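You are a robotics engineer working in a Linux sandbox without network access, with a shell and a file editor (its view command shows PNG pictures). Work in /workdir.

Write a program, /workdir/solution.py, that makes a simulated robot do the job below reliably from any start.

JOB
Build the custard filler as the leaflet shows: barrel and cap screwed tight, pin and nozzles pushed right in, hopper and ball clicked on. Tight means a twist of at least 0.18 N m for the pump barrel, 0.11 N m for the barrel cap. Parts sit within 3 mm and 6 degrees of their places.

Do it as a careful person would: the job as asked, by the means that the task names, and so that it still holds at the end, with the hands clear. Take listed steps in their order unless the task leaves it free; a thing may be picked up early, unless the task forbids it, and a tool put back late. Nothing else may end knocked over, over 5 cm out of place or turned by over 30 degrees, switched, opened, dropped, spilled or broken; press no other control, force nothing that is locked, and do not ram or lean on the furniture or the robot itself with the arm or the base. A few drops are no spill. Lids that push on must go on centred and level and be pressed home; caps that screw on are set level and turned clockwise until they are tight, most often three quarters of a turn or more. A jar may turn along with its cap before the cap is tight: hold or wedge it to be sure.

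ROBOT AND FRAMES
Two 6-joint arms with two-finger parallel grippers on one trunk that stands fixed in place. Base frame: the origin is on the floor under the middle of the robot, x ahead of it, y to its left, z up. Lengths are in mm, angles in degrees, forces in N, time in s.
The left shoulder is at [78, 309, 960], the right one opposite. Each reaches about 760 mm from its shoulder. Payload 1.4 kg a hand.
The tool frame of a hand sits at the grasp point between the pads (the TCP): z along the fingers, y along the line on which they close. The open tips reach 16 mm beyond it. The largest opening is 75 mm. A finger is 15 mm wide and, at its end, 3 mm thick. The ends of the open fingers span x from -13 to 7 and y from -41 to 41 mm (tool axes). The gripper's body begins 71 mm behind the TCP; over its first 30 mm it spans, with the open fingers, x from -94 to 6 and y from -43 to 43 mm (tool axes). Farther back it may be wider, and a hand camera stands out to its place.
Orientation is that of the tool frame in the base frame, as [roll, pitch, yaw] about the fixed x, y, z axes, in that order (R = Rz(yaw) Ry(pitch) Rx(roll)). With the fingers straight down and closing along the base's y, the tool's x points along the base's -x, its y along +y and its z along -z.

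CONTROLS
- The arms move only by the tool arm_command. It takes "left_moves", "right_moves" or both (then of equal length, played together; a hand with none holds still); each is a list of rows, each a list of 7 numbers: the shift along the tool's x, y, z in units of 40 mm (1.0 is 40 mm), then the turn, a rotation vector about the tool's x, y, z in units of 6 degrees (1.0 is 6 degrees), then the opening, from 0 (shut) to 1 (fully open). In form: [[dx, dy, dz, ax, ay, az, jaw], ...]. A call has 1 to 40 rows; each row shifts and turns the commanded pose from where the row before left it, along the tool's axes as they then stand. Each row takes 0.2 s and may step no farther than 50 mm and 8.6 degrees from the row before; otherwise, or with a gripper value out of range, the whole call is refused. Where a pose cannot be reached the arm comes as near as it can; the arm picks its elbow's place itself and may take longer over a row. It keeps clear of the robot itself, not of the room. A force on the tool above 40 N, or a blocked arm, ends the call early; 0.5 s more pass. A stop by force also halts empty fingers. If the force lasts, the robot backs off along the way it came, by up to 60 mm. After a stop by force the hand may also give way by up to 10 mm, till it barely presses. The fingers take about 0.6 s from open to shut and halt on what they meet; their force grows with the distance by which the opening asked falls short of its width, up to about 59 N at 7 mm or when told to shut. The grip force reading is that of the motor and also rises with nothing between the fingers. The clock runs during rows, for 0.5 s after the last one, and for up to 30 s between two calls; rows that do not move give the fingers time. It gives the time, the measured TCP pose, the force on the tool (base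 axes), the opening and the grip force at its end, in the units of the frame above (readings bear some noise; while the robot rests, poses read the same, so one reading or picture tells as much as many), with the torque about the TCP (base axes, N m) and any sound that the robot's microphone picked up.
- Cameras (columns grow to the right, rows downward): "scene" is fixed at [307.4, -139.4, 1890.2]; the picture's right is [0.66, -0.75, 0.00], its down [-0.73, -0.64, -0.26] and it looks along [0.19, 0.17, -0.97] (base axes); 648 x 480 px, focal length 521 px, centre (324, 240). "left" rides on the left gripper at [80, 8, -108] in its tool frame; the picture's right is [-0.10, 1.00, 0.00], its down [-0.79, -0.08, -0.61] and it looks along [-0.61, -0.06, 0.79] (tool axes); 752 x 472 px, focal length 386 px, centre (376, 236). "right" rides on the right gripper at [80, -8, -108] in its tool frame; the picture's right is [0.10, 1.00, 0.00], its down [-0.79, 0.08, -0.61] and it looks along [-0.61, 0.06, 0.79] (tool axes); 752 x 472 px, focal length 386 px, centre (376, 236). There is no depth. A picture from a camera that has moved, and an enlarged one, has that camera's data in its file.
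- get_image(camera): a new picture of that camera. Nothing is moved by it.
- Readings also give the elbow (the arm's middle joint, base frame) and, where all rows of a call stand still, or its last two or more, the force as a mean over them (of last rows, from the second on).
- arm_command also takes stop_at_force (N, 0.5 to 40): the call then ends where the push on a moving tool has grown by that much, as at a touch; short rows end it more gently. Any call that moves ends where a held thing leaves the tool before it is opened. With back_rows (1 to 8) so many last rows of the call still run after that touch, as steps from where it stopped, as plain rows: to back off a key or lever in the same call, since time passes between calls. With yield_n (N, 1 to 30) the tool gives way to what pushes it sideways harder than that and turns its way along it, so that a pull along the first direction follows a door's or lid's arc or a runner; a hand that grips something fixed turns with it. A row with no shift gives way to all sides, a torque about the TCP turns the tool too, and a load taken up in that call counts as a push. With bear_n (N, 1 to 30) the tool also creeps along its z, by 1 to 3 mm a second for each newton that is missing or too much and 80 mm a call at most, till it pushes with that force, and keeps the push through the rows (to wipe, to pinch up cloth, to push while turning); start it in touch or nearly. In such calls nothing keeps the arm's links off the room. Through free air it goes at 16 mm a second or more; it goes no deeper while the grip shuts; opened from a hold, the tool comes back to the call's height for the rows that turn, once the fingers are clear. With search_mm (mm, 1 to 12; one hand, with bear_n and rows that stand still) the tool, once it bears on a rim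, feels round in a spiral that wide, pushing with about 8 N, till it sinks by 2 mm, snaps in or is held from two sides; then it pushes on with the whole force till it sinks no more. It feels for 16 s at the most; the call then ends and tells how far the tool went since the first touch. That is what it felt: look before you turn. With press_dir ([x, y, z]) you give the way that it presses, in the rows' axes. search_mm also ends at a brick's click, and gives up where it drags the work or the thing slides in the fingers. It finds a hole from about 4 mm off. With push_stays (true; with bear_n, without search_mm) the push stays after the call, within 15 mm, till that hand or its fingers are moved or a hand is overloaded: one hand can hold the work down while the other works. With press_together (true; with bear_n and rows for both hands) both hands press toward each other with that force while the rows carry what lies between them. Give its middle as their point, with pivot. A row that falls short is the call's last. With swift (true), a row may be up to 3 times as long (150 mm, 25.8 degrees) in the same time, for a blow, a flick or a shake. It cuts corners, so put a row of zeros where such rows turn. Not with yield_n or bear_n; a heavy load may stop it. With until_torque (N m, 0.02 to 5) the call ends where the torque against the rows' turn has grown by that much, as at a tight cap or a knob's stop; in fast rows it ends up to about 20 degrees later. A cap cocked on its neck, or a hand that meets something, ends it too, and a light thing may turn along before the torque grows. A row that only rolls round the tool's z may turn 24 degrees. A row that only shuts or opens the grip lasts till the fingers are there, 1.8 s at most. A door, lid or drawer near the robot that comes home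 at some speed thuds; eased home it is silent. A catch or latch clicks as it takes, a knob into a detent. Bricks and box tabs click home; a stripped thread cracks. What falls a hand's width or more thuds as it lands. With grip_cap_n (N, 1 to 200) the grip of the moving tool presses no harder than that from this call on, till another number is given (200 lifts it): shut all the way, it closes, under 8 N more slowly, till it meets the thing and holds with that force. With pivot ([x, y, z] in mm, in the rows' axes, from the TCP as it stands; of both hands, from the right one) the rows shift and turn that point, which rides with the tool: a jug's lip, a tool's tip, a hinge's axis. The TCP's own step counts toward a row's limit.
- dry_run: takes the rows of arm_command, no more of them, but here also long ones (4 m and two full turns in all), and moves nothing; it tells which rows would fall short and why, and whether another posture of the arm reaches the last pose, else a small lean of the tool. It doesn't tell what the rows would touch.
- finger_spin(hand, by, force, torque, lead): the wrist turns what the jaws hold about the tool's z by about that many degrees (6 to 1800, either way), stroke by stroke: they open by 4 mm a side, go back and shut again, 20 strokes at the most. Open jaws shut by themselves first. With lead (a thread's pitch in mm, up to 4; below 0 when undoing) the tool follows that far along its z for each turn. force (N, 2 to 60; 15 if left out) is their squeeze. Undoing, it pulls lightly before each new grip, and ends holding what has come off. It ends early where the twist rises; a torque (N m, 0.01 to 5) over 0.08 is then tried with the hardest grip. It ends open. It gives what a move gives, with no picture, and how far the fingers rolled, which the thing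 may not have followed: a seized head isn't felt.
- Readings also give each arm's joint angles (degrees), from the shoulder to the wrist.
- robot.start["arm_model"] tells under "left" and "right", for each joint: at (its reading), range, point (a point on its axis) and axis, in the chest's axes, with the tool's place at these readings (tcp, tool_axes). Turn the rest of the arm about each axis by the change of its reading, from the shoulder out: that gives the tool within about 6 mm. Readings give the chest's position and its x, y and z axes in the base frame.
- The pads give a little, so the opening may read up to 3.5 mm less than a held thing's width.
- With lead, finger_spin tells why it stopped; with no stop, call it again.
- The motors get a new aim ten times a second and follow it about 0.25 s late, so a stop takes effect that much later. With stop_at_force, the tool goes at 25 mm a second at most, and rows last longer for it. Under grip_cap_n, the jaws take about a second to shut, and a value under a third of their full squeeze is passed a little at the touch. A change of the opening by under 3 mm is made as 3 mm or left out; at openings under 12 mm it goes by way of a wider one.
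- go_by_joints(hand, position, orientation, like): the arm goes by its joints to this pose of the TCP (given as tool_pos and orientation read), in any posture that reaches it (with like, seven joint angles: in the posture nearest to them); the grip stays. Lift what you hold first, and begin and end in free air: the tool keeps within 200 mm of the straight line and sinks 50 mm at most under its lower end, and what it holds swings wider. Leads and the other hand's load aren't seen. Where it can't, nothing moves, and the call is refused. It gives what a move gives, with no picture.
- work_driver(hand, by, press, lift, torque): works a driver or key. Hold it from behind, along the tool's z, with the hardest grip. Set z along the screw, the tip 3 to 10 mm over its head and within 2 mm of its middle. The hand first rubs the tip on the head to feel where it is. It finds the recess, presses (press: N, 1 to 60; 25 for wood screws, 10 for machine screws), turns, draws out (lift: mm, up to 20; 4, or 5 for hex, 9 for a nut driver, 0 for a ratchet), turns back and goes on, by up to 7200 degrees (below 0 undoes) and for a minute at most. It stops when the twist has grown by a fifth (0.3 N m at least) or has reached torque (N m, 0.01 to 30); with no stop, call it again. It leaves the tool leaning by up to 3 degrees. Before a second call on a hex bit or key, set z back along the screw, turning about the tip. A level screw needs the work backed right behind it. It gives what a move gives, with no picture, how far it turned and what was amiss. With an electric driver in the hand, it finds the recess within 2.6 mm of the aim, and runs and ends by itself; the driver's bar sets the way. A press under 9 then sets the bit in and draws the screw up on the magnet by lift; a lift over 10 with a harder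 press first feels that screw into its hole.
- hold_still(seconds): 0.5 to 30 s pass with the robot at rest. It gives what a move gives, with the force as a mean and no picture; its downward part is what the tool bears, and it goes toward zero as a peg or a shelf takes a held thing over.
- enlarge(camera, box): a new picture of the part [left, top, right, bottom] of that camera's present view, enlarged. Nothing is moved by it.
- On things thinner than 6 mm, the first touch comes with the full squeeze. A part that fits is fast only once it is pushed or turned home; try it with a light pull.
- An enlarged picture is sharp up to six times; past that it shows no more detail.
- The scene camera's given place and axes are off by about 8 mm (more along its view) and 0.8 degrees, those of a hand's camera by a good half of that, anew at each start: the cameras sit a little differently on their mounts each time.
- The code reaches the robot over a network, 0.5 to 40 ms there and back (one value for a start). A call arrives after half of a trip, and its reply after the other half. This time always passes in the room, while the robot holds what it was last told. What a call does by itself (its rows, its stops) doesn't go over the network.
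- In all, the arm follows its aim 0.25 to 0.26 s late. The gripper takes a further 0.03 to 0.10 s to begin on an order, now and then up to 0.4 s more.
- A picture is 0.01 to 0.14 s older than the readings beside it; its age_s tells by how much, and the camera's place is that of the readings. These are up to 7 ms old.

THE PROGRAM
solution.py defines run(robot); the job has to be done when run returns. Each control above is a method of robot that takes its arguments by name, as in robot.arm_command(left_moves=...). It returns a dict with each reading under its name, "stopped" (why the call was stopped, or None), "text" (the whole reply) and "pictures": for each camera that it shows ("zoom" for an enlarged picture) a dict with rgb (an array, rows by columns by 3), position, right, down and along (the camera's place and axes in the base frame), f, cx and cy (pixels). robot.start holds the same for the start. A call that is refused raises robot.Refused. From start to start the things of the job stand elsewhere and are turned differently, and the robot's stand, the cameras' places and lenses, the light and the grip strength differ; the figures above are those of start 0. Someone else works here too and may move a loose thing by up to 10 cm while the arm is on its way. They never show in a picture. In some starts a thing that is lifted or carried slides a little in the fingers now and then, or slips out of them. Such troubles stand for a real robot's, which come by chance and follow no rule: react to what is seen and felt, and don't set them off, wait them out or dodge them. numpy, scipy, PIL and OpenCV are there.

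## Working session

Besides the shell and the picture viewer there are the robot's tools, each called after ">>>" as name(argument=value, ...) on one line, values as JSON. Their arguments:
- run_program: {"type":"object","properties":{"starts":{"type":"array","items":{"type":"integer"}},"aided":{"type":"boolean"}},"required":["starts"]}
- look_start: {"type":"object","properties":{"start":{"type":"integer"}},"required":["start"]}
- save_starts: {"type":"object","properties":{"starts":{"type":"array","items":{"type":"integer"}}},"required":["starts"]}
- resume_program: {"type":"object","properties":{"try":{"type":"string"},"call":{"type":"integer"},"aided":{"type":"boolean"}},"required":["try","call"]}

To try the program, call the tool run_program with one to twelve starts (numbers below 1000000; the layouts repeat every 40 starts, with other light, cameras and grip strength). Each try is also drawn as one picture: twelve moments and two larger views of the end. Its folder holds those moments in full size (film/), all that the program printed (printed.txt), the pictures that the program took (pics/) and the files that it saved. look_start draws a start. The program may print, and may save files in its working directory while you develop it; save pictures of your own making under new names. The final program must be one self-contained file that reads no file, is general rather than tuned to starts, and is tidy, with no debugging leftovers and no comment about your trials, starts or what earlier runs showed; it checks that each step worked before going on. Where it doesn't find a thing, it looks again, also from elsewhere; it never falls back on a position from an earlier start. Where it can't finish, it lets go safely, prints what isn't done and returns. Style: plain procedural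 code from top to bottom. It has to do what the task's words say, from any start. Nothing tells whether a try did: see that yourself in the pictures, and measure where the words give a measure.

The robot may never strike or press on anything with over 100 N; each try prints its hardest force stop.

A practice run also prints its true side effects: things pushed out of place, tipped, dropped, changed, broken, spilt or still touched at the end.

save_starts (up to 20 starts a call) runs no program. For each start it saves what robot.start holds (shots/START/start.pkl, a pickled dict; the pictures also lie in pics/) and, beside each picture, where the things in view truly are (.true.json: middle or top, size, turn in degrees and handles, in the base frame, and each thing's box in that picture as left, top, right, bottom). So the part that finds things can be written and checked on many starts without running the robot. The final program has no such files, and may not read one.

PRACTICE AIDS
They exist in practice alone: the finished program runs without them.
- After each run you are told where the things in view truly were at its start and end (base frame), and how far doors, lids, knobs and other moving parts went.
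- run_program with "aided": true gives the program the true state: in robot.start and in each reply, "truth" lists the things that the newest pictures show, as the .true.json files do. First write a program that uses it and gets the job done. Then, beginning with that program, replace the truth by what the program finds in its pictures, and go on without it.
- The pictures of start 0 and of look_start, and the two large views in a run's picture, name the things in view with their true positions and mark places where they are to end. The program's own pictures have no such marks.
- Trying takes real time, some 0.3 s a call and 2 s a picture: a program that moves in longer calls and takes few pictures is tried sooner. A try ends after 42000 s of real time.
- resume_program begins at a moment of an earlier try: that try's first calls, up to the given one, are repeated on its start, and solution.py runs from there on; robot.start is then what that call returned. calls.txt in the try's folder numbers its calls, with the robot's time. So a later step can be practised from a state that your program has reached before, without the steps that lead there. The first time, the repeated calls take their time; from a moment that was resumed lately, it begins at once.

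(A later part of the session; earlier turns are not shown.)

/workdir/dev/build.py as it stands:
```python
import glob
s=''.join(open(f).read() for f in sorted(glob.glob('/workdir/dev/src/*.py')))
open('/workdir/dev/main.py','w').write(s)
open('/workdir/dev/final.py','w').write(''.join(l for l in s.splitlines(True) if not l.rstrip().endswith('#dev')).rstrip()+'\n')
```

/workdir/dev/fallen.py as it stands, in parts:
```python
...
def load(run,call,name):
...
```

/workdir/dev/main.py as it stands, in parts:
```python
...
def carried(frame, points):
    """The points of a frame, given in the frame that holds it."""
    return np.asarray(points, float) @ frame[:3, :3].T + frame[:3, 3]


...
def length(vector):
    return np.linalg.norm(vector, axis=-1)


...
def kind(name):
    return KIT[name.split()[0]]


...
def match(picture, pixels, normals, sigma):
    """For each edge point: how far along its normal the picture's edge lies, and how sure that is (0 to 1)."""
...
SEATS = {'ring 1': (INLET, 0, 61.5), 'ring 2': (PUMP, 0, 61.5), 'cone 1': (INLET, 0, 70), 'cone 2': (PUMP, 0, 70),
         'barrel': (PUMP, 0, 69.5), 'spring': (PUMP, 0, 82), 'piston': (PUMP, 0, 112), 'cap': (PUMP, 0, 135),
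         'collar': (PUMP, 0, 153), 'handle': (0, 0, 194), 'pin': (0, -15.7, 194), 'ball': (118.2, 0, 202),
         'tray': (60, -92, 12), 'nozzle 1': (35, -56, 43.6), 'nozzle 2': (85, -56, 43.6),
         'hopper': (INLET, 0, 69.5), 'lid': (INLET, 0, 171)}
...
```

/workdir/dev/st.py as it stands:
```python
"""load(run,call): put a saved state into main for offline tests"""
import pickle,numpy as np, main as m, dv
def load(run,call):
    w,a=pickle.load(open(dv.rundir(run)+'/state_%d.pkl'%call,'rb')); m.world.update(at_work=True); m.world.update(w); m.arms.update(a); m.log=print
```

```bash
cd /workdir/dev; cp -r src src_v15; cat t34.py; python3 build.py; time python3 t34.py 425 -362 -137; python3 t34.py 410 -358 -135
```

```text
import st, sys, time, numpy as np, main as m
from main import *
import wrap
np.set_printoptions(suppress=True,linewidth=200,precision=2)
st.load('65.18',75); m.log=lambda *a:None; m.pretty=wrap.pretty
x,y,yaw=map(float,sys.argv[1:4])
new=shift([x,y,752])@turn(Z,yaw); M=new@inverse(world['board'])
world.update(body=new,board=new,loose={k:M@v for k,v in world['loose'].items()},cradles=placed(world['cradles'],M))
for a in arms.values(): a['held']=None
fe=front_ease(world['body']); print('front',fe,pushing_hand())
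if fe<=0.3:
    middle, edges = world['board'] @ shift(-45 * Y), outline(BODY[:2], 500 * Z, 10)[0]
    t0=time.time()
    goals = [shift(36 * turn(Z, heading)[:3, 0]) @ middle @ turn(Z, yaw) @ inverse(middle) @ world['board'] for heading in (-45, -15, 15, 45) for yaw in (-16, -8, 0, 8, 16)]
    v=[min(front_ease(at), distance(things(['body']), carried(at, edges)).min() / 25) for at in goals]; print(np.array(v).reshape(4,5),time.time()-t0); world['body']=goals[int(np.argmax(v))]
if len(sys.argv)>4: world['body']=twist(np.array([*map(float,sys.argv[4:6]),0,0,0,0]))@world['body']@turn(Z,float(sys.argv[6]))
for name in SEATS:
    goal=world['body']@shift(SEATS[name]); t0=time.time()
    if kind(name)['fit']=='push' or kind(name)['tight']:
      for k in range(3):
        r=plan(name,goal); print(name,'OUT OF REACH') if r is None else print(name,r[0],'tilt',round(np.degrees(np.arccos(-(r[2]@r[1])[2,2]))),'' if r[-1] is None else r[-1][:3,3].round())
        if r is None or r[-1] is None: break
        world['loose'][name]=r[-1]
    del world['loose'][name]
    try:
        if kind(name)['fit']=='push':
            hand=pushing_hand()
            for back in (kind(name)['entry']-5,):
              tool=goal@shift(-back*Y)@inverse(r[3])@r[1]
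              J=joints_for(hand,tool); arms[hand]['joints']=J-arms[hand]['offsets']; arms[hand]['gap']=19; arms[OTHER[hand]]['stays']=[]
              arms[hand]['stays']=arm_shape(hand,J,19)
              tools,eases=touches(PLATE_SPOTS[:4] + [(60, -115, 12)] if name == 'pin' else PLATE_SPOTS + [(0, 0, 206)]); k=np.argmax(eases - np.abs(tools[:, 0, 3] - SEATS[name][0]) / 400 - length(tools[:, :2, 2]) / 5); e,t=eases[k],world['body']@tools[k]; JJ=joints_for(OTHER[hand],t); t=inverse(world['body'])@t
              print('   push joints',J.round(),(inverse(world['body'])@tool)[:3,2],'touch',e.round(2),carried(t,FINGER_CORNER),t[:3,2],JJ.round())
        world['fitted'][name]=shift(SEATS[name])
        if kind(name)['tight']: h,holds=plan_strokes(name); print('   strokes',h,len(holds))
    except Trouble as e: print('   TROUBLE',e)
    for a in arms.values(): a['stays']=[]
front -1.0 right
[[-1.   -1.    0.42  0.07  0.16]
 [-1.    0.37  0.89  0.42  0.35]
 [ 0.31  0.86  0.95  0.53  0.35]
 [ 0.78  0.7   0.46  0.14 -1.  ]] 23.459349870681763
barrel right tilt 54 
   strokes right 18
cap right tilt 38 
   strokes right 18
pin right tilt 37 
   push joints [  1.  12.  95.  57. 106.  45.] [ 0.    0.37 -0.93] touch 0.53 [-105. -115.   12.] [ 0.12  0.7  -0.71] [50. 64. 61. 10. 85. -5.]
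nozzle 1 right tilt 25 [ 164. -551.  762.]
nozzle 1 right tilt 46 
   push joints [ 11.   9. 150. -11. 125.  50.] [-0.06  0.72 -0.69] touch 0.83 [-105. -115.   12.] [ 0.12  0.7  -0.71] [50. 64. 61. 10. 85. -5.]
nozzle 2 right tilt 55 [ 295. -428.  762.]
nozzle 2 right tilt 46 
   push joints [ 10.   8. 149.  -1. 132.  44.] [ 0.12  0.72 -0.68] touch 0.84 [-105. -115.   12.] [ 0.12  0.7  -0.71] [50. 64. 61. 10. 85. -5.]
front -1.0 right
[[ 0.03  0.15 -1.   -1.    0.22]
 [ 0.33  0.67  0.13 -1.   -1.  ]
 [ 0.83  0.67  0.13 -1.   -1.  ]
 [ 0.94  0.16 -1.   -1.   -1.  ]] 25.016732931137085
barrel right tilt 54 
   strokes right 12
cap right tilt 34 
   strokes right 19
pin right tilt 35 
   push joints [  7.   9. 100.  61. 114.  66.] [ 0.    0.44 -0.9 ] touch 0.42 [-105. -115.   12.] [ 0.12  0.7  -0.71] [ 47.  65.  59.  14.  73. -17.]
nozzle 1 right tilt 20 [ 155. -556.  762.]
nozzle 1 right tilt 46 
   push joints [ 22.  10. 147.   7. 134.  80.] [-0.12  0.72 -0.68] touch 0.77 [-105. -115.   12.] [ 0.12  0.7  -0.71] [ 47.  65.  59.  14.  73. -17.]
nozzle 2 right tilt 50 [ 155. -556.  762.]
nozzle 2 right tilt 46 
   push joints [ 22.  10. 144.  23. 136.  79.] [ 0.06  0.72 -0.69] touch 0.87 [-105. -115.   12.] [ 0.    0.71 -0.71] [49. 64. 62. 10. 81. -9.]
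real	0m41.527s
user	1m11.806s
sys	0m3.034s
```

```bash
cd /workdir/dev; cat wrap.py go.py ed.py sm.sh lg.sh; grep -n -B12 -A8 "^.*room" ../runs/068_start57/dev.txt | cut -c1-220 | head -70
```

```text
"""dev wrapper: logs calls, draws fits, saves state for resuming"""
import os, sys, pickle, time, traceback, glob, json
import numpy as np, cv2
import main as m, dv
class Rob:
    def __init__(s,robot,n=0): s.r=robot; s.start=robot.start; s.Refused=robot.Refused; s.n=n; s.t=robot.start.get('time',0); s.log=[]; s.truth=robot.start.get('truth')
    def __getattr__(s,name):
        def f(**k):
            r=getattr(s.r,name)(**k)
            if name!='dry_run': s.n+=1
            s.t=r.get('time',s.t)
            if r.get('truth'): s.truth=r['truth']
            if r.get('stopped'): log('STOPPED',r['stopped'])
            for l in r.get('text','').split('\n'):
                if any(w in l for w in ('sound','hear','click','thud','crack','leant')): log('SOUND',l)
            for p in r.get('pictures',{}).values():
                p['n']=s.n
                if name in('get_image','enlarge'): os.makedirs('my',exist_ok=True); cv2.imwrite('my/%d.png'%s.n,p['rgb'][...,::-1],[cv2.IMWRITE_PNG_COMPRESSION,1])
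            s.log.append((s.n,name,k,{a:b for a,b in r.items() if a!='pictures'}))
            return r
        return f
T0=time.time()
def log(*a):
    with open('dev.txt','a') as f: print('[%d %.0fs r%.0f]'%(m.controls.n,m.controls.t,time.time()-T0),*a,file=f)
def name_of(shape):
    return 'body' if shape is m.BODY else next((k for k,v in m.KIT.items() if v['shape'] is shape),'other')
def pretty(T): return m.untwist(T).round(1)
FITS=[]; quiet=[0]
def hook():
    fit=m.fit
    def fit2(pictures,shape,guess,frame,spread,blockers=()):
        at,q=fit(pictures,shape,guess,frame,spread,blockers)
        if not quiet[0]:
            log('  fit',name_of(shape),[p.get('n') for p in pictures],'q %.2f'%q,'d',m.untwist(m.inverse(frame)@at@m.inverse(guess)@frame).round(1))
            FITS.append(([{k:v for k,v in p.items() if k in('n','f','cx','cy','pose','hand')} for p in pictures],name_of(shape),shape,guess,frame,spread,blockers,at,q))
        return at,q
    m.fit=fit2
    for fn in ('search','find_body'):
        def w(f,fn):
            def g(*a,**k):
                quiet[0]+=1
                try: r=f(*a,**k)
                finally: quiet[0]-=1
                log(' ',fn,a[1:2],'%.2f'%r[1],None if r[0] is None else pretty(m.inverse(m.world.get('board',np.eye(4)))@r[0]))
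                if a and r[0] is not None and r[1]>0.5: FITS.append(([{k:v for k,v in p.items() if k in('n','f','cx','cy','pose','hand')} for p in a[0]],a[1],m.kind(a[1])['shape'],r[0],r[0],None,m.things([a[1]]),r[0],r[1]))
                return r
            return g
        setattr(m,fn,w(getattr(m,fn),fn))
    m.log=log; m.save=save; m.truth=truth; m.pretty=pretty
def save(tag):
    w={k:v for k,v in m.world.items() if k!='cameras'}; w['cameras']={c:{a:b for a,b in p.items() if a!='rgb'} for c,p in m.world['cameras'].items()}
    pickle.dump((w,m.arms),open('state_%d.pkl'%m.controls.n,'wb')); log('STATE',tag)
def truth(*names):
    t={}
    for x in m.controls.truth or []: t.setdefault(x['name'],[]).append(x)
    if 'filler body' not in t: return
    b=t['filler body'][0]; B=m.shift(b['centre'])@m.turn(m.Z,b['yaw'])@m.shift([-2.5,45,-103])
    key={'tray':'drip','lid':'hopper top','ball':'ball'}
    names=[key.get(n.split()[0],n.split()[0]) for n in names]
    log('TRUTH body',b['centre'],b['yaw'],b['tilt'],[(x['name'],(m.carried(m.inverse(B),x['centre'])).round().astype(int).tolist(),round(x['yaw']-b['yaw']),x['tilt']) for n in t for x in t[n] if n!='filler body' and abs(m.carried(m.inverse(B),x['centre'])[0])<140 and (not names or any(w in n for w in names))])
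def begin(robot,resume=None):
    m.controls=Rob(robot,resume[1] if resume else 0); hook()
    if resume:
        w,a=pickle.load(open(glob.glob('/workdir/runs/%03d_start%s/state_%d.pkl'%(resume[0],resume[2] if len(resume)>2 else '*',resume[1]))[0],'rb')); m.world.update(at_work=True,snaps=0,clicked=set(),cradles=[],body_lost=False,done=list(w['fitted']),body_in_scene=w['board']); m.world.update(w); m.arms.update(a); [(x.setdefault('stays',[]),x.setdefault('lean',np.eye(4))) for x in a.values()]; m.world['body']=m.twist(m.untwist(m.world['body']))
def end():
    pickle.dump(FITS,open('fits.pkl','wb')); pickle.dump(m.controls.log,open('log.pkl','wb'))
def guarded(f):
    try: f()
    except Exception: log(traceback.format_exc()); print(traceback.format_exc()[-200:])
    finally: end()
NAMES={'ring':'seal ring','cone':'valve cone','barrel':'pump barrel','spring':'return spring','piston':'piston','cap':'barrel cap','collar':'dose collar','handle':'pump handle','pin':'pivot pin','ball':'ball grip','tray':'drip catcher','nozzle':'filling nozzle','hopper':'custard hopper','lid':'hopper top'}
def centre(name):
    p=m.outline(m.kind(name)['shape'],np.array([300.,200,100]),1)[0]; c=(p.min(0)+p.max(0))/2
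    if name=='lid': c[2]=15
    return c
def verr_of(tr,name,at):
    """measured minus true centre, body frame; at is in the body frame"""
    b=[x for x in tr or [] if x['name']=='filler body']; c=[x for x in tr or [] if x['name']==NAMES[name.split()[0]]]
    if not b or not c: return ''
    B=m.shift(b[0]['centre'])@m.turn(m.Z,b[0]['yaw'])@m.shift([-2.5,45,-103])
    return min((m.carried(at,centre(name))-m.carried(m.inverse(B),x['centre']) for x in c),key=m.length).round(1)
def verr(name,at): return 'verr %s'%verr_of(m.controls.truth,name,at)
m.verr=verr
def compare(name,tag):
    at=m.inverse(m.world['body'])@m.world['loose'][name]; tr=m.controls.truth or []
    c=[x for x in tr if x['name']==NAMES[name.split()[0]]]; p=m.carried(m.world['loose'][name],centre(name))
    c=min(c,key=lambda x:m.length(x['centre']-p),default=None); ax=m.world['loose'][name][:3,1 if m.kind(name)['axis'] is m.Y else 2]
    log('CMP',tag,name,'est',p.round(),'tilt',round(np.degrees(np.arccos(ax[2]))),'head',round(np.degrees(np.arctan2(ax[1],ax[0]))),'true',c and (c['centre'],c['tilt'],c['yaw']))
def drop_test(name,where,height,rescue=True):
    log('DROPTEST',name,where,height)
    try:
        hand,place=m.pick(name); arm=m.arms[hand]
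        rng=np.random.default_rng(m.controls.n)
        spots=[m.carried(m.world['body'],[x,-80,0]) for x in (-60,-20,60,0)] if where=='plate' else sorted([p[:3,3] for p in m.free_places(name,yaws=(0,))],key=lambda p:m.length(p-m.held_pose(hand)[:3,3])+rng.random()*150)
        for s in spots:
            tool=m.shift(s+height*m.Z-m.held_pose(hand)[:3,3])@m.tool_of(hand); j=m.joints_for(hand,tool)
            if m.room_in_joints(j)>3 and m.clearance(hand,[j],arm['gap'],m.things(),m.load_of(hand))[0]>8: m.travel(hand,tool); break
        near=m.carried(m.held_pose(hand),m.kind(name)['middle']); log('drop at',near.round())
        m.let_go(hand); save('dropped '+name)
        m.find_again(name,near); compare(name,'found'); save('found '+name)
        for k in range(4*rescue):
            hand,place=m.pick(name)
            if place is None: log('RESCUED',name,k); m.put_aside(hand); break
            m.set_down(hand,place); m.snap(hand); compare(name,'set')
    except Exception:
        log('FAILED',name,traceback.format_exc()[-300:]); save('failed')
        try:
            m.ease_off()
            for hand in m.SIDE:
                if m.arms[hand]['held']: m.let_go(hand)
        except Exception: log(traceback.format_exc()[-300:])
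"""go.py RUN CALL 'python code' : writes the dev solution (self-contained unless it resumes); go.py alone: the whole job"""
import sys, subprocess
subprocess.run(['python3','/workdir/dev/build.py'],check=True)
if len(sys.argv)==1: sys.argv+=['-','0','m.job_with_saves()']
res=None if sys.argv[1]=='-' else (int(sys.argv[1].split('.')[0]),int(sys.argv[2]))+tuple(sys.argv[1].split('.')[1:])
body=''.join('    '+l+'\n' for l in sys.argv[3].split('\n'))
if sys.argv[3]=='m.job_with_saves()':
    body="    g=m.get_ready; m.get_ready=lambda:(g(),save('ready')); m.run(m.controls)\n"
main=open('/workdir/dev/main.py').read(); wrap=open('/workdir/dev/wrap.py').read().replace('import main as m, dv','import main as m')
open('/workdir/solution.py','w').write("import sys, types\nfor n,s in (('main',%r),('wrap',%r)):\n    sys.modules[n]=types.ModuleType(n); exec(compile(s,'/workdir/dev/'+n+'.py','exec'),sys.modules[n].__dict__)\nfrom wrap import *\nfrom main import *\nfrom wrap import log\ndef job():\n"%(main,wrap)+body+"def run(robot):\n    begin(robot,%r); guarded(job)\n"%(res,))
def path(p): return '/workdir/dev/src/'+p+('' if p.endswith('.py') else '.py')
def sub(p,a,b,n=1):
    s=open(path(p)).read(); assert a in s,(p,a); open(path(p),'w').write(s.replace(a,b) if n==0 else s.replace(a,b,n))
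def between(p,a,b,new):
    s=open(path(p)).read(); i=s.index(a); j=s.index(b,i) if b else len(s); open(path(p),'w').write(s[:i]+new+s[j:])
#!/bin/bash
# sm.sh RUN : one-line timeline and the troubles of each start of a run
for d in /workdir/runs/$(printf %03d $1)_start*; do echo "== $(basename $d)"; 
grep "STATE" $d/dev.txt | grep -v "entered\|trouble\|STATE set" | sed 's/\[\([0-9]*\) \([0-9]*\)s r[0-9]*\] STATE \(.*\)/\3@\1/' | tr '\n' ' '; echo
grep "TROUBLE\|STOPPED\|Error\|thud\|crack\|Trouble:" $d/dev.txt | cut -c1-140; tail -1 $d/dev.txt | cut -c1-24; done
#!/bin/bash
# lg.sh RUN [grep -v pattern]
cat /workdir/runs/$(printf %03d ${1%.*})_start$( [[ $1 == *.* ]] && echo ${1#*.} || echo '*')/dev.txt | grep -v "${2:-    glide}" | sed 's/ r[0-9]*\]/]/; s/  */ /g; s/\[ /[/g; s/ \]/]/g'
59-[83 136s r144]   candidate nozzle 2 0 0.82 [np.float64(0.87), np.float64(0.87)]
60-[83 136s r144] STATE ready
61-[88 165s r183]   fit body [87] q 0.72 d [-0.2  1.3  1.4  0.5 -1.1  0.5]
62-[88 165s r183]   fit body [87, 88] q 0.71 d [ 0.7  0.2  0.8 -0.  -0.1  0.1]
63-[88 165s r183] look handle   
64-[92 168s r187]   fit body [91] q 0.72 d [-1.  -0.8 -0.  -0.2  0.4 -0.1]
65-[92 168s r187]   fit body [91, 92] q 0.72 d [-0.2  0.2  0.2 -0.1 -0.1 -0. ]
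66-[92 168s r187] look handle   
67-[93 170s r188]     glide [ 0.   0.9  8.4 -8.8 -0.7 -0.2] err [ 0.    0.16 -0.07  0.15 -0.18  0.27] aim-read [ 0.05  0.5   0.39 -0.41 -0.58 -0.18] 
68-[96 175s r196]     glide [ 0.  -0.5 -4.   4.5  0.   0. ] err [-0.01 -0.93 -2.95  3.18 -0.44 -0.29] aim-read [-0.16 -1.77 -3.75  3.78 -0.58 -0.28] 
69-[97 179s r205]     glide [ 4.8 -3.5  1.7 -7.7  5.7 21.4] err [ 1.14 -1.08 -0.68 -3.59 -2.21 11.1 ] aim-read [ 1.39 -1.93 -0.22 -4.16 -1.59 11.56] 
70-[98 183s r214]     glide [ 5.  -0.1 -1.5 -6.   1.1 18.6] err [ 2.22 -0.27 -0.71 -7.17 -5.6  10.35] aim-read [ 2.47 -0.44 -1.51 -7.73 -4.98 10.82] 
71:[99 184s r218] room [38.8 18.5  6.8  3.1 -5.3  7.9] [62.7 19.2  0.   0.   0.   3.5]
72-[99 184s r218] TRUTH body [371.0, -324.0, 855.0] -139.0 0 []
73-[101 187s r220]     glide [ 0.  -0.4 -8.7  9.1  0.   0. ] err [ 0.06  0.1   0.23  0.02 -0.    0.01] aim-read [ 0.09  0.44 -0.57  0.62  0.1   0.02] 
74-[104 188s r222]   fit body [103] q 0.43 d [ -8.2 -16.6   6.1   1.1   3.4   4.4]
75-[104 188s r222]   fit body [103, 104] q 0.33 d [-0.2 -0.1 -0.2  0.2  0.5 -0.1]
76-[104 188s r222]   fit body [103] q 0.43 d [ -8.2 -16.6   6.1   1.1   3.4   4.4]
77-[104 188s r222]   fit body [103, 104] q 0.33 d [-0.2 -0.1 -0.2  0.2  0.5 -0.1]
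78-[104 188s r222]   fit body [103] q 0.60 d [-32.1 -12.    3.7  -0.   -0.1   8. ]
79-[104 188s r222]   fit body [103, 104] q 0.67 d [-3.2 -0.7  2.1  0.  -0.8 -0.1]
80-[104 188s r222] look handle   
81:[104 188s r222] room [31.5  4.8  5.3 -0.  -0.9 11.3]
82-[104 188s r222] TRUTH body [371.0, -324.0, 855.0] -139.0 0 []
83-[104 188s r223]   grasp ring 1 right tilt 30 3.3 True
84-[108 197s r229]   fit ring [108] q 0.71 d [-2.9 -2.6  4.   0.4  0.   0. ]
85-[110 200s r231]     glide [ 0.5  1.4  0.7 -1.8  0.8  0.9] err [-0.03  0.56 -0.06  0.01 -0.13 -0.23] aim-read [ 0.22  0.9   0.4  -0.55  0.48  0.23] L
86-[112 200s r232]   fit ring [112] q 0.72 d [-0.4 -0.5  0.2  0.3  0.  -0. ]
87-[113 202s r233]     glide [-0.2  2.   1.4 -3.  -0.4 -0.2] err [ 0.02  0.44 -0.14  0.05  0.2   0.11] aim-read [-0.25  1.07  0.3  -0.51 -0.2  -0.34] 
88-[114 203s r234] pick miss [ 1.3  0.1  1.2 -0.2  0.1 -0. ]
89-[116 206s r236] gap 6.0 for 6 [ 2.3  0.6  0.  -0.3  0.4  0. ]
--
1271-[1281 1624s r2423]     glide [-3.7  1.7 -1.4 -2.3 -0.3 -4.1] err [-0.31  0.13  0.16 -1.02  0.63  0.01] aim-read [-0.36  0.27 -0.62 -0.83  0.04 -0.14] 
1272-[1281 1624s r2423] dip 0.0 [  0.1 -19.1   3.   -8.9  -0.3   0.4]
1273-[1282 1625s r2427]     glide [ 0.1 -1.  -0.1  0.5  0.7  0.4] err [ 0.05 -0.78 -0.09  0.31  0.7  -0.38] aim-read [ 0.12 -1.67 -0.17  0.91  1.44  0.29] 
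1274-[1282 1625s r2427] wipe [ -0.1 -19.4   3.5  -8.8   0.1  -0.2]
1275-[1283 1628s r2434]     glide [ 4.2 -0.2  4.5 -7.3  8.3  2.8] err [-0.28  0.2  -0.23 -0.83  1.06  0.13] aim-read [ 0.16  0.34  0.21 -0.64  1.71  0.8 ] 
1276-[1283 1628s r2434] straight [  1.3 -18.6   0.5  -1.3  -0.3   0.6]
1277-[1286 1628s r2438]   fit body [1285] q 0.67 d [ 1.   0.7  0.4 -0.1  0.  -0.2]
1278-[1286 1628s r2438]   fit body [1285, 1286] q 0.63 d [-0.  -0.3  0.2 -0.1  0.1 -0. ]
1279-[1286 1628s r2438]   fit nozzle [1286] q 0.63 d [ 0. -0. -0.  0. -0.  0.]
1280-[1286 1628s r2438]   fit nozzle [1286] q 0.63 d [ 0.1 -0.  -0.2  0.   0.1 -0. ]
1281-[1286 1628s r2438] look nozzle 1 [  0.3 -19.   -0.2  -1.1  -0.4   0.8]  verr [-0.8 -1.1 -1.2]
1282-[1286 1628s r2438] STATE entered nozzle 1
1283:[1286 1628s r2439] TROUBLE there is no room for the left hand on the body 
1284-[1286 1628s r2439] STATE trouble
1285-[1289 1632s r2447] STATE entered nozzle 1
1286:[1289 1632s r2447] TROUBLE there is no room for the left hand on the body 
1287-[1289 1632s r2447] STATE trouble
1288-[1292 1635s r2455] STATE entered nozzle 1
1289:[1292 1635s r2455] TROUBLE there is no room for the left hand on the body 
1290-[1292 1635s r2455] STATE trouble
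1291-[1295 1637s r2462] STATE entered nozzle 1
1292:[1295 1637s r2462] TROUBLE there is no room for the left hand on the body 
1293-[1295 1637s r2462] STATE trouble
1294-[1298 1640s r2470] STATE entered nozzle 1
1295:[1298 1640s r2470] TROUBLE there is no room for the left hand on the body 
1296-[1298 1640s r2470] STATE trouble
1297-[1301 1643s r2477] STATE entered nozzle 1
1298:[1301 1643s r2477] TROUBLE there is no room for the left hand on the body 
1299-[1301 1643s r2477] STATE trouble
1300-[1307 1649s r2488]     glide [ 6.9 -1.6  1.3  5.5  1.3  8.5] err [-0.21  0.27 -0.1  -0.16  0.01 -0.5 ] aim-read [ 0.23 -0.62  0.34  0.44  0.66  0.17] 
```

```bash
cd /workdir/dev; for s in 44 57 41 46; do echo == $s; ./lg.sh 68.$s | grep "PUSH\|holding\|STATE entered pin\|STATE entered noz\|STATE pin\|STATE nozzle\|TROUBLE" | cut -c1-130 | awk '!/ball/' | head -48; done
```

```text
== 44
[954 1146s] STATE entered pin
[959 1160s] holding 9.761768369298036 [5.1 -0.4 3.2 -0.1 -0.4 0.2] [0. -0.3 16.4]
[963 1166s] PUSH 4 [0.1 -37.7 0.3 -0.5 -0.2 0.4] [-2.35 2.53 0.26] 26.0
[967 1172s] PUSH 8 [-0. -38. 0.4 -0.4 -0.3 0.5] [-5.34 5.17 -0.4] 49.0
[971 1178s] PUSH 12 [-0.1 -37.7 0.6 -0.1 -0.4 0.3] [-6.32 8.27 1.01] 71.0
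[975 1184s] PUSH 16 [-0.7 -26.8 -0.1 1.6 -0. -0.6] [-8.71 8.89 -2.76] 85.0
[979 1190s] PUSH 20 [-0.4 -13.5 -0.9 2.8 -0.6 -0.] [-11.76 12.85 -4.01] 106.0
[1005 1232s] holding 9.718244655805515 [5.4 -1.9 3.8 0.3 -0.2 0.4] [-0.3 -1. 16.3]
[1009 1238s] PUSH 4 [-0.4 -15. -2. 5.6 -0.4 0.2] [-4.23 3.5 -0.11] 22.0
[1013 1244s] PUSH 8 [-0.3 -13.4 0.2 1. -0.5 0.1] [-4.77 6.5 -0.12] 42.0
[1017 1250s] PUSH 12 [-0.2 -11.9 -0. 0.6 -0.5 0.2] [-9.17 9.4 -1.56] 66.0
[1021 1256s] PUSH 16 [-0.2 -2. -0.2 1.1 -0.2 -0.4] [-8.47 9.67 -2.33] 82.0
[1025 1262s] PUSH 20 [-0.2 1.1 -0.4 1.2 -0.8 0.3] [-11.59 15.49 -1.19] 108.0
[1029 1268s] PUSH 24 [-0.3 3.4 1.9 1.4 -0.6 0.4] [-13.75 14.96 -2.35] 122.0
[1033 1274s] PUSH 28 [-0.5 46.8 15.8 -11.5 0.9 -3.7] [-10.28 12.1 -5.] 115.0
[1037 1280s] PUSH 32 [-15.8 103.2 30.3 8.9 3.3 -6.6] [-8.25 11.89 -8.17] 119.0
[1041 1286s] TROUBLE the pin has left the fingers 
[1093 1347s] STATE entered pin
[1097 1361s] holding 7.738725616716704 [6. 0.2 6.7 -0.7 -0.4 0.9] [1.4 -1. 21.3]
[1101 1366s] PUSH 4 [1.2 -34. -2.6 -0.7 -0.9 -0.1] [-3.03 1.87 -0.47] 15.0
[1105 1372s] PUSH 8 [1.2 -34.1 -2.8 -0.4 -0.9 0.2] [-4.61 5.41 -0.2] 28.0
[1109 1378s] PUSH 12 [1.2 -34. -3. -0.2 -1. 0.3] [-8.02 8.73 -0.76] 41.0
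[1113 1384s] PUSH 16 [1.5 -30.7 -2.3 0.2 -0.6 -0.4] [-9.07 7.04 -2.46] 52.0
[1117 1390s] PUSH 20 [0.8 -20.7 4.2 1.6 0.2 -1.6] [-8.6 7.47 -2.6] 56.0
[1121 1396s] PUSH 24 [0.5 -13.6 5.1 2.5 -0.3 -1.4] [-11.18 11.62 -2.91] 68.0
[1125 1402s] PUSH 28 [0.7 -8.2 4.2 2.8 0.2 -2.] [-13.74 13.56 -5.45] 81.0
[1129 1408s] PUSH 32 [0.8 3.5 3.1 3.2 0.5 -2.6] [-12.93 14.76 -8.17] 96.0
[1133 1414s] PUSH 36 [1.3 7.8 27.5 5.5 1.8 -4.7] [-11.02 13.65 -10.42] 108.0
[1137 1420s] PUSH 36 [1.8 26.9 27.2 -0.7 3.4 -5.7] [-10.37 12.88 -5.94] 90.0
[1141 1426s] TROUBLE the pin has left the fingers 
[1150 1447s] TROUBLE the right arm stopped in row 12 (right hand): the held thing left the tool; the commanded pose is now the mea
[1270 1615s] TROUBLE the right arm stopped in row 24 (right hand): the force on the tool passed its limit at 50 N (the readings ar
[1273 1618s] TROUBLE the pin is not to be found 
[1276 1620s] TROUBLE the pin is not to be found 
== 57
[946 1170s] STATE entered pin
[950 1183s] holding 9.197019651459087 [8.7 -2.9 4.5 0.5 0.9 -0.1] [-1.9 0.3 18.7]
[954 1189s] PUSH 4 [-1.5 -38. -0. -0.7 -0.1 0.1] [-3.49 1.72 -0.85] 24.0
[958 1195s] PUSH 8 [-0.9 -37.2 0.1 -0.6 -0.2 0.2] [-4.88 4.8 -0.04] 46.0
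[962 1201s] PUSH 12 [-0.2 -34.3 0.3 -0. -0.1 -0.2] [-7.16 6.62 -1.08] 66.0
[966 1207s] PUSH 16 [-1. -20.9 0.1 2.1 0.1 -1.4] [-8.39 6.67 -4.1] 78.0
[970 1213s] PUSH 20 [-0.5 -11.6 0.4 1.3 -0.2 -1.1] [-13.03 12.92 -4.04] 104.0
[996 1258s] holding 9.1466076998039 [11.2 -2.6 5.7 0.4 0.9 -0.4] [-0.6 0.2 19.6]
[1000 1264s] PUSH 4 [-0.7 -14. -0.6 2.6 -0.2 -0.7] [-3.7 1.84 0.04] 23.0
[1004 1270s] PUSH 8 [-0.3 -11.5 -0.2 0.2 -0.3 -0.1] [-6.85 5.42 -0.92] 44.0
[1008 1276s] PUSH 12 [-0.3 -7.1 -0.2 0.2 -0.3 0.] [-7.52 6.51 -1.08] 65.0
[1012 1282s] PUSH 16 [-0.3 0.1 -0. 1.4 -0.2 -0.7] [-10.25 8.89 -3.45] 83.0
[1016 1288s] PUSH 20 [-0.3 -0.4 -0.1 0.6 -0.3 -0.7] [-15.52 14.49 -2.83] 110.0
[1026 1305s] STATE pin
[1085 1369s] PUSH 12 [-0.2 0.9 -1.1 -1.5 -2.2 0.3] [-0.29 -0.48 12.01] 35.0
[1286 1628s] STATE entered nozzle 1
[1286 1628s] TROUBLE there is no room for the left hand on the body 
[1289 1632s] STATE entered nozzle 1
[1289 1632s] TROUBLE there is no room for the left hand on the body 
[1292 1635s] STATE entered nozzle 1
[1292 1635s] TROUBLE there is no room for the left hand on the body 
[1295 1637s] STATE entered nozzle 1
[1295 1637s] TROUBLE there is no room for the left hand on the body 
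[1298 1640s] STATE entered nozzle 1
[1298 1640s] TROUBLE there is no room for the left hand on the body 
[1301 1643s] STATE entered nozzle 1
[1301 1643s] TROUBLE there is no room for the left hand on the body 
== 41
[876 1074s] STATE entered pin
[881 1088s] holding 2.889448599013762 [-0.1 0.9 7.2 0. -0.3 -0.] [1. -0.4 29.1]
[885 1094s] PUSH 4 [1. -36.6 -0.3 0.3 -0.3 0.2] [-6.51 -1.6 -0.37] 27.0
[889 1100s] PUSH 8 [0.8 -36.4 0. 0.3 -0.3 0.1] [-8.09 -0.2 0.08] 54.0
[893 1106s] PUSH 12 [0.5 -30.7 -0.1 0.7 -0.1 0.2] [-10.36 0.81 -1.11] 78.0
[897 1112s] PUSH 16 [0.6 -14.1 -0.4 2.7 0.4 -1.6] [-12.7 2.23 -3.51] 98.0
[901 1118s] PUSH 20 [0.5 -10.6 -0.8 0.8 -0.2 -1.1] [-19.51 0.94 -1.69] 134.0
[927 1155s] holding 2.86059477656551 [0.6 0.7 8.8 -0.1 -0.1 0.1] [-0.6 0.3 29.7]
[931 1160s] PUSH 4 [1. -11.7 -0.3 1. -0.1 -0.3] [-5.35 -1.52 -0.55] 25.0
[935 1166s] PUSH 8 [0.6 -9. -0.4 0.4 -0.4 -0.] [-10.06 -0.89 -0.22] 52.0
[939 1172s] PUSH 12 [0.8 -1.5 -0.5 1.4 0. -0.5] [-10.9 0.26 -1.76] 77.0
[943 1178s] PUSH 16 [0.7 0.5 -0.5 0.5 -0.6 -0.3] [-17.34 -0.37 -0.9] 108.0
[947 1184s] PUSH 20 [0.6 0.7 -0.4 1. -0.5 -0.4] [-19.45 1.18 0.75] 138.0
[957 1198s] STATE pin
[997 1239s] PUSH 12 [0.4 -0.7 0.6 -1.8 -2.8 -1.2] [0.44 0.25 10.55] 80.0
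[1103 1354s] STATE entered nozzle 1
[1107 1366s] holding 7.1179138398874935 [13.1 -2.5 4.2 0.1 1.1 -0.5] [1.1 -0.6 22.8]
[1111 1371s] PUSH 4 [-0.3 -18.7 0.2 -0.6 -0.1 0.4] [-4.41 0.08 0.45] 25.0
[1115 1377s] PUSH 8 [-0.3 -15.7 -0. -0.1 0.1 0.1] [-6.87 0.58 -0.47] 49.0
[1119 1383s] PUSH 12 [-0.2 -8. -0. 0.7 0.8 -0.2] [-9.07 0.31 -2.06] 71.0
[1123 1389s] PUSH 16 [-0.2 -0.2 -0.3 0.8 0.9 -0.1] [-12.73 0.49 -1.48] 97.0
[1127 1395s] PUSH 20 [0. 0.2 -0.5 0.2 0. 0.1] [-21.32 -0.28 -0.29] 129.0
[1137 1410s] STATE nozzle 1
[1168 1442s] STATE entered nozzle 2
[1172 1454s] holding 6.812971660435312 [11.2 -3.6 4.9 0.7 1.2 -0.3] [0.8 0.4 21.9]
[1176 1459s] PUSH 4 [0. -19. -0.5 -0. -0.2 0.2] [-5.21 -0.01 1.49] 29.0
[1180 1465s] PUSH 8 [0. -17.8 0.3 -0.1 0. -0.1] [-8.06 -0.02 -0.08] 57.0
[1184 1472s] PUSH 12 [0.2 -14.7 0.1 0.1 0.3 0.2] [-10.24 0.16 -1.29] 84.0
[1188 1478s] PUSH 16 [-0. -6.7 0.4 0.2 0.9 -0.6] [-11.08 0.79 -4.43] 109.0
[1192 1484s] PUSH 20 [-0.1 -0.2 0.5 -0.2 0.9 -0.1] [-18.29 0.45 -1.31] 140.0
[1196 1490s] PUSH 24 [-0.1 -0.6 0.6 -0.2 0.7 -0.1] [-24.73 -0.82 -0.74] 170.0
[1206 1505s] STATE nozzle 2
[1288 1597s] PUSH 4 [-1.4 -0.8 1.2 -0.1 0.4 0.2] [0.93 -0.45 5.2] 32.0
[1292 1600s] PUSH 8 [-1.4 -0.7 0.9 -0.3 0.4 0.3] [0.89 -0.29 10.1] 61.0
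[1296 1603s] PUSH 12 [-1.3 -0.7 0.9 -0.2 0.4 0.2] [-1.7 0.6 12.38] 90.0
== 46
[113 168s] TROUBLE the ring 1 has left the fingers 
[951 1112s] STATE entered pin
[955 1125s] holding 2.8974214819460187 [0.2 1.7 7.2 -0.8 0.3 0.] [-2.3 0.7 31.1]
[959 1131s] PUSH 4 [0.7 -36.3 0.2 -0.2 -0.4 0.5] [-6.62 -1.31 -0.37] 27.0
[963 1137s] PUSH 8 [0.7 -36.3 0.4 -0.2 -0.5 0.4] [-9.57 -1.09 0.07] 55.0
[967 1143s] PUSH 12 [0.6 -36.3 0.3 -0.2 -0.4 0.4] [-12.82 -0.46 -0.27] 83.0
[971 1149s] PUSH 16 [0.2 -30.5 -0.1 0.4 -0.1 0.1] [-15.32 -0.09 -1.43] 107.0
[975 1155s] PUSH 20 [0.9 -12.2 0.9 -1.8 0.4 1.4] [-14.93 1.82 -2.87] 125.0
[1001 1190s] holding 2.897988078164544 [2.7 3.5 8.3 -0.6 0.2 0.1] [1.4 -0.1 31.3]
[1005 1196s] PUSH 4 [0.9 -14.3 0. 1.3 -0.3 -0.3] [-5.1 -0.85 0.11] 27.0
[1009 1202s] PUSH 8 [0.7 -12.9 0.5 -0.2 -0.6 0.7] [-9.43 -1.02 -0.02] 54.0
[1013 1208s] PUSH 12 [0.3 -12.2 0.4 -0.1 -0.5 0.6] [-12.28 -0.37 0.7] 84.0
[1017 1214s] PUSH 16 [-0.1 -7.5 0.2 0.2 -0.2 0.3] [-14.35 0.63 -1.41] 109.0
[1021 1220s] PUSH 20 [-0.1 1.4 -0.1 1.1 0.2 -0.5] [-19. 0.35 -2.1] 134.0
[1025 1226s] PUSH 24 [-0. 1.5 -0.2 1. -0.8 -0.7] [-26.26 -0.88 -2.08] 167.0
[1035 1239s] STATE pin
[1071 1276s] PUSH 12 [0.2 -0.2 0.6 -1.9 -2.2 -1.2] [-1.15 -0.63 10.79] 85.0
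[1178 1378s] STATE entered nozzle 1
[1182 1390s] holding 7.120632329170483 [13. -2.9 3.8 0.4 1.3 -0.5] [-5.9 3.2 28.2]
[1186 1395s] PUSH 4 [-0.2 -18.4 -0.2 -0.3 -0.4 0.4] [-3.2 0.32 0.93] 24.0
[1190 1401s] PUSH 8 [-0.2 -16.4 0.1 -0.2 -0. 0.3] [-6.9 -0.48 -0.97] 48.0
[1194 1407s] PUSH 12 [-0.3 -8.7 0. 0.6 0.9 -0.3] [-8.92 -0.68 -1.75] 70.0
[1198 1413s] PUSH 16 [-0.2 -2.1 -0.1 1. 0.9 -0.2] [-14.46 -0.69 -1.48] 97.0
[1202 1419s] PUSH 20 [-0.3 -2.4 0. 0.1 0.3 -0.] [-21.09 -1.47 -0.28] 127.0
[1217 1438s] TROUBLE the nozzle 1 does not sit right 
[1235 1456s] STATE entered nozzle 1
[1239 1467s] holding 5.697556357620776 [11.2 -4.7 2.6 0.7 1.5 -0.9] [-2.4 0.6 30.]
[1243 1473s] PUSH 4 [-0.4 -2.8 -0. 0. -0.3 -0.7] [-4.51 -0.37 1.06] 21.0
[1247 1479s] PUSH 8 [0.1 -1.4 -0.1 0.1 -0.6 0.1] [-7.57 0.02 0.43] 43.0
[1251 1485s] PUSH 12 [-0.1 0.1 0.1 0. -0.3 0.] [-11.61 -0.34 0.43] 66.0
[1255 1491s] PUSH 16 [-0.1 -0.1 0.1 0. -0.2 -0.] [-18.28 -1.94 0.7] 91.0
[1265 1505s] STATE nozzle 1
[1301 1541s] STATE entered nozzle 2
[1305 1554s] holding 7.031007592540741 [6.7 -0.3 6.3 -0.1 0.4 0.1] [1.2 0. 23.2]
[1309 1560s] PUSH 4 [0.4 -18.5 -0.3 0.2 -0.5 0.4] [-4.11 0. 1.57] 25.0
[1313 1566s] PUSH 8 [0.3 -16.4 -0.1 0. -0. 0.3] [-7.06 -0.81 -0.95] 52.0
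[1317 1572s] PUSH 12 [0.1 -9.7 0.3 0.8 0.5 -0.3] [-7.75 0.76 -3.69] 77.0
[1343 1610s] holding 3.0299802256511543 [3.5 7.2 6.2 -1.5 0.7 0.1] [-1.2 0.2 30.4]
[1347 1616s] PUSH 4 [0.3 -10.9 -0.3 0.8 -0. 0.1] [-6.13 -2.06 1.49] 21.0
[1351 1622s] PUSH 8 [0.2 -9.7 0.2 -0.1 -0.4 -0.] [-8.53 -1.5 0.03] 45.0
[1355 1628s] PUSH 12 [0.3 -3.1 0.2 0.4 0.4 -0.3] [-8.55 -0.6 0.14] 66.0
[1359 1634s] PUSH 16 [1. -2.8 0.9 0.3 0.2 -0.9] [-17.36 -1.46 0.35] 94.0
[1369 1648s] STATE nozzle 2
[1458 1743s] PUSH 4 [0.8 -0.1 0.9 -0.3 -0.1 -0.2] [1.47 -0.77 6.27] 27.0
[1462 1746s] PUSH 8 [0.8 -0. 0.7 -0.3 0. -0.2] [1.6 -1.14 10.3] 57.0
[1466 1750s] PUSH 12 [0.8 -0. 0.8 0.1 -0.1 -0.1] [0.93 -0.22 12.53] 84.0
```

```bash
cd /workdir/dev; cat > t38.py <<'E'
import pickle,re,glob,sys,numpy as np
from main import *
np.set_printoptions(suppress=True,linewidth=200,precision=1)
for d in sorted(glob.glob('/workdir/runs/06[5-8]_start*')):
    try: F=pickle.load(open(d+'/fits.pkl','rb'))
    except Exception: continue
    body={}
    for f in F:
        if f[1]=='body' and len(f[0])==2: body[f[0][-1]['n']]=f[7]
    name=None; out=[]; first=None
    for l in open(d+'/dev.txt'):
        n=re.match(r'\[(\d+) ',l)
        if not n: continue
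        n=int(n.group(1))
        if 'STATE entered' in l: name=l.split('entered ')[1].strip()
        if '] holding' in l:
            if out: print(d[-11:],out); 
            out=[name]; ks=[k for k in body if k<=n]; first=body[max(ks)] if ks else None
        if '] PUSH' in l and first is not None and name and kind(name)['fit']=='push' and n in body:
            b=body[n]; out.append('%.0f/%.1f'%(length(carried(b,SEATS[name])-carried(first,SEATS[name])),np.degrees(np.arccos(min(1,b[:3,2]@first[:3,2])))))
    if out: print(d[-11:],out)
E
python3 t38.py | tr -d "',"
```

```text
065_start15 [pin 3/0.2 4/0.3 5/0.4 7/0.7]
065_start16 [pin 3/0.2 4/0.3 5/0.3 6/0.4 3/0.1 5/0.4 5/0.4 11/0.6 11/0.6]
065_start16 [nozzle 1 3/0.1 3/0.2 3/0.3 4/0.5 5/0.5 7/0.9 9/1.0]
065_start16 [nozzle 2 3/0.1 2/0.4 3/0.5 4/0.3 5/0.5 6/0.5]
065_start18 [pin 3/0.3 4/0.4 5/0.5 7/0.8]
066_start55 [pin 2/0.2 4/0.4 5/0.4 7/0.7]
066_start55 [pin 2/0.1 5/0.4 6/0.4 8/0.7]
066_start55 [nozzle 1 1/0.2 1/0.3 3/0.5 4/0.4 5/0.7 8/0.8]
066_start55 [nozzle 2 2/0.2 3/0.4 4/0.5 6/0.5 8/0.9 10/1.5 11/1.7]
066_start58 [pin 3/0.1 3/0.1 5/0.4 7/0.7]
066_start58 [pin 3/0.1 5/0.5 6/0.6 10/1.0]
066_start58 [nozzle 1 1/0.1 2/0.4 4/0.4 6/0.6 8/0.8]
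066_start58 [nozzle 2 1/0.1 3/0.5 4/0.5 6/0.8 8/1.0 10/1.3]
068_start41 [pin 2/0.1 4/0.2 5/0.3 6/0.4 9/0.7]
068_start41 [pin 2/0.3 5/0.6 6/0.6 8/0.7 11/1.0]
068_start41 [nozzle 1 1/0.1 1/0.1 3/0.3 5/0.5 6/0.5]
068_start41 [nozzle 2 1/0.2 3/0.5 4/0.6 5/1.1 6/0.9 8/1.2]
068_start44 [pin 1/0.2 2/0.4 4/0.5 4/0.7 5/1.0]
068_start44 [pin 2/0.1 5/0.2 6/0.4 5/0.5 7/0.6 16/1.2 13/1.7 12/4.0]
068_start44 [pin 1/0.3 2/0.3 2/0.3 2/0.4 3/0.5 5/0.5 10/0.7 13/0.8 33/0.5 56/1.1]
068_start46 [pin 2/0.1 3/0.4 5/0.5 6/0.6 7/0.7]
068_start46 [pin 3/0.4 5/0.5 6/0.6 7/0.8 9/0.9 11/1.1]
068_start46 [nozzle 1 1/0.0 2/0.2 3/0.4 4/0.6 6/0.7]
068_start46 [nozzle 1 1/0.1 2/0.1 4/0.2 5/0.4]
068_start46 [nozzle 2 1/0.2 2/0.3 3/0.4]
068_start46 [nozzle 2 3/0.1 5/0.4 6/0.6 7/0.6]
068_start57 [pin 2/0.2 3/0.3 3/0.5 4/0.5 6/0.6]
068_start57 [pin 3/0.1 4/0.4 4/0.5 6/0.6 9/0.6]
```

```bash
cd /workdir/dev; cat t36.py; python3 t36.py 62 2>&1 | tail -40; ./lg.sh 68.41 | sed -n '/^\[901 /,/^\[931 /p' | cut -c1-150
```

```text
import sys,glob,pickle,re,numpy as np, main as m
from main import *
np.set_printoptions(suppress=True,linewidth=200,precision=1)
for d in sorted(glob.glob('/workdir/runs/06[3-9]_start*')+glob.glob('/workdir/runs/07*_start*')):
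    if len(sys.argv)>1 and int(d.split('/')[-1][:3])<int(sys.argv[1]): continue
    try: F=pickle.load(open(d+'/fits.pkl','rb')); txt=open(d+'/dev.txt').read().split('\n')
    except Exception: continue
    last={}
    for f in F:
        if f[1] in('nozzle','pin') and f[0][-1].get('n'): last[f[0][-1]['n'],f[1]]=f
    for i,l in enumerate(txt):
        r=re.match(r'\[(\d+) .*look (nozzle|pin)( \d)? +\[(.*?)\] +verr \[(.*)\]',l)
        if r and 'PUSH' in txt[i+1] and not any('PUSH' in x for x in txt[i+3:i+14]):
            f=last.get((int(r[1]),r[2])); 
            if f is None: continue
            pic=f[0][-1]; tool=pic['hand'][0]['frame']; rel=inverse(f[7])@tool
            pts=carried(rel,np.array(FINGER[0])); mis=np.array(r[4].split(),float); ve=np.array(r[5].split(),float)
            print(d[14:],r[1],r[2],r[3] or '',txt[i+1].split('PUSH')[1][:4],'meas',mis[1],'true %.1f'%(mis[1]-ve[1]),'tip',carried(rel,FINGERTIP),'front %.1f'%pts[:,1].max(),'tilt',round(np.degrees(np.arcsin(rel[1,2]))))
065_start15 953 pin   16  meas -5.6 true -7.3 tip [ 0.2 -1.2 -0. ] front 7.8 tilt 36
065_start16 1008 pin   20  meas 2.6 true -0.3 tip [  1.2 -15.6   1.2] front -10.9 tilt 51
065_start16 1322 nozzle  1  27  meas -0.1 true 0.7 tip [ 0.2 -8.  -2.5] front -3.0 tilt 46
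065_start16 1527 nozzle  2  24  meas 0.1 true 1.5 tip [  0.1 -10.2  -2.1] front -5.1 tilt 45
065_start18 1062 pin   16  meas -8.3 true -9.3 tip [0.2 1.2 0.3] front 10.1 tilt 36
066_start55 1170 pin   16  meas -8.9 true -10.3 tip [1.3 1.7 2.2] front 7.0 tilt 43
066_start55 1212 pin   16  meas 1.1 true -0.4 tip [ -0.8 -12.5  -2.4] front -0.5 tilt 31
066_start55 1385 nozzle  1  24  meas 0.4 true 1.6 tip [ 0.2 -7.6 -2.7] front -2.6 tilt 47
066_start55 1458 nozzle  2  27  meas -1.8 true -1.0 tip [ 0.2 -6.1 -1.2] front -1.2 tilt 49
066_start58 883 pin   16  meas -10.2 true -11.2 tip [0.1 1.1 0.3] front 11.6 tilt 34
066_start58 925 pin   16  meas 0.5 true -1.2 tip [ -0.7 -14.1  -1.9] front -1.4 tilt 30
066_start58 1259 nozzle  1  20  meas -1.0 true 0.5 tip [ 0.1 -8.2 -2. ] front -3.3 tilt 49
066_start58 1338 nozzle  2  24  meas -0.6 true 0.6 tip [-0.4 -9.5 -3.2] front -4.4 tilt 46
068_start41 901 pin   20  meas -10.6 true -10.3 tip [-0.9  2.6 -1.1] front 12.4 tilt 35
068_start41 947 pin   20  meas 0.7 true -0.3 tip [ -1.9 -15.6  -3.5] front -4.1 tilt 32
068_start41 1127 nozzle  1  20  meas 0.2 true 0.6 tip [ 0.2 -7.6 -1.1] front -2.6 tilt 47
068_start41 1196 nozzle  2  24  meas -0.6 true 1.5 tip [-0.2 -7.7 -2.2] front -2.8 tilt 48
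068_start44 979 pin   20  meas -13.5 true -14.9 tip [-0.   2.2 -1.9] front 19.7 tilt 23
068_start44 1033 pin   28  meas 46.8 true 21.7 tip [  0.1 -11.9  -2.4] front -7.2 tilt 51
068_start44 1037 pin   32  meas 103.2 true 37.2 tip [ -0.3 -25.9  -2.5] front -21.2 tilt 53
068_start44 1137 pin   36  meas 26.9 true 25.1 tip [  0.2 -24.1  -0.2] front -20.1 tilt 63
068_start46 975 pin   20  meas -12.2 true -14.2 tip [-0.6  0.3 -1.4] front 7.0 tilt 39
068_start46 1025 pin   24  meas 1.5 true -0.3 tip [ -1.9 -13.   -3.6] front -1.4 tilt 32
068_start46 1202 nozzle  1  20  meas -2.4 true -2.5 tip [ 0.3 -7.2 -3. ] front -2.2 tilt 46
068_start46 1255 nozzle  1  16  meas -0.1 true 0.5 tip [  0.3 -12.6  -3.1] front -8.0 tilt 55
068_start46 1317 nozzle  2  12  meas -9.7 true -9.4 tip [ 0.1 -4.6 -1.4] front 0.4 tilt 47
068_start46 1359 nozzle  2  16  meas -2.8 true 0.6 tip [ -0.3 -11.1  -5.2] front -6.5 tilt 54
068_start57 970 pin   20  meas -11.6 true -12.7 tip [-0.2  2.3 -1.6] front 14.1 tilt 32
068_start57 1016 pin   20  meas -0.4 true 0.0 tip [  0.1 -16.2  -3.1] front -4.5 tilt 32
[901 1118s] fit body [900] q 0.59 d [1.4 3.3 -0.6 0. -0.2 -0.3]
[901 1118s] fit body [900, 901] q 0.64 d [0. -0.6 -0.1 0.2 -0. -0.1]
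[901 1118s] fit pin [901] q 0.52 d [-0. 0. 0. 0. 0. 0.]
[901 1118s] fit pin [901] q 0.52 d [-0. -0. 0. 0.1 0. 0.1]
[901 1118s] fit pin [901] q 0.52 d [-0. -0.1 0. 0.2 0. 0.2]
[901 1118s] fit pin [901] q 0.51 d [0. -0.1 -0. 0.4 0.1 0.3]
[901 1118s] look pin [0.5 -10.6 -0.8 0.8 -0.2 -1.1] verr [-0.2 -0.3 0.4]
[901 1118s] PUSH 20 [0.5 -10.6 -0.8 0.8 -0.2 -1.1] [-19.51 0.94 -1.69] 134.0
[901 1118s] TRUTH body [514.0, 32.0, 855.0] -91.0 0 [('pivot pin', [1, -13, 193], 0, 91)]
[913 1135s] fit body [912] q 0.56 d [-4.1 -5.7 -0.6 -1.2 0.4 1.2]
[913 1135s] fit body [912, 913] q 0.60 d [0.2 -2.1 0.5 0.5 -0. -0.1]
[913 1135s] look pin 
[919 1140s] fit body [918] q 0.55 d [-0.4 0.4 -0.8 -0.2 -0. 0.]
[919 1140s] fit body [918, 919] q 0.58 d [0.2 -0.9 0.1 0.1 0. -0.1]
[919 1140s] look pin 
[921 1143s] pick miss [-0.9 -1. 0.2 0.3 -0.1 0.1]
[923 1145s] gap 16.5 for 17.5 [-0.8 -1.1 0.3 0.2 -0.2 0.1]
[927 1155s] holding 2.86059477656551 [0.6 0.7 8.8 -0.1 -0.1 0.1] [-0.6 0.3 29.7]
[928 1159s] rock [1.5 -13.3 -0.4 0.2 -0.2 -0.]
[931 1160s] fit body [930] q 0.62 d [0.3 3.1 0. -0.1 -0.1 -0.1]
```

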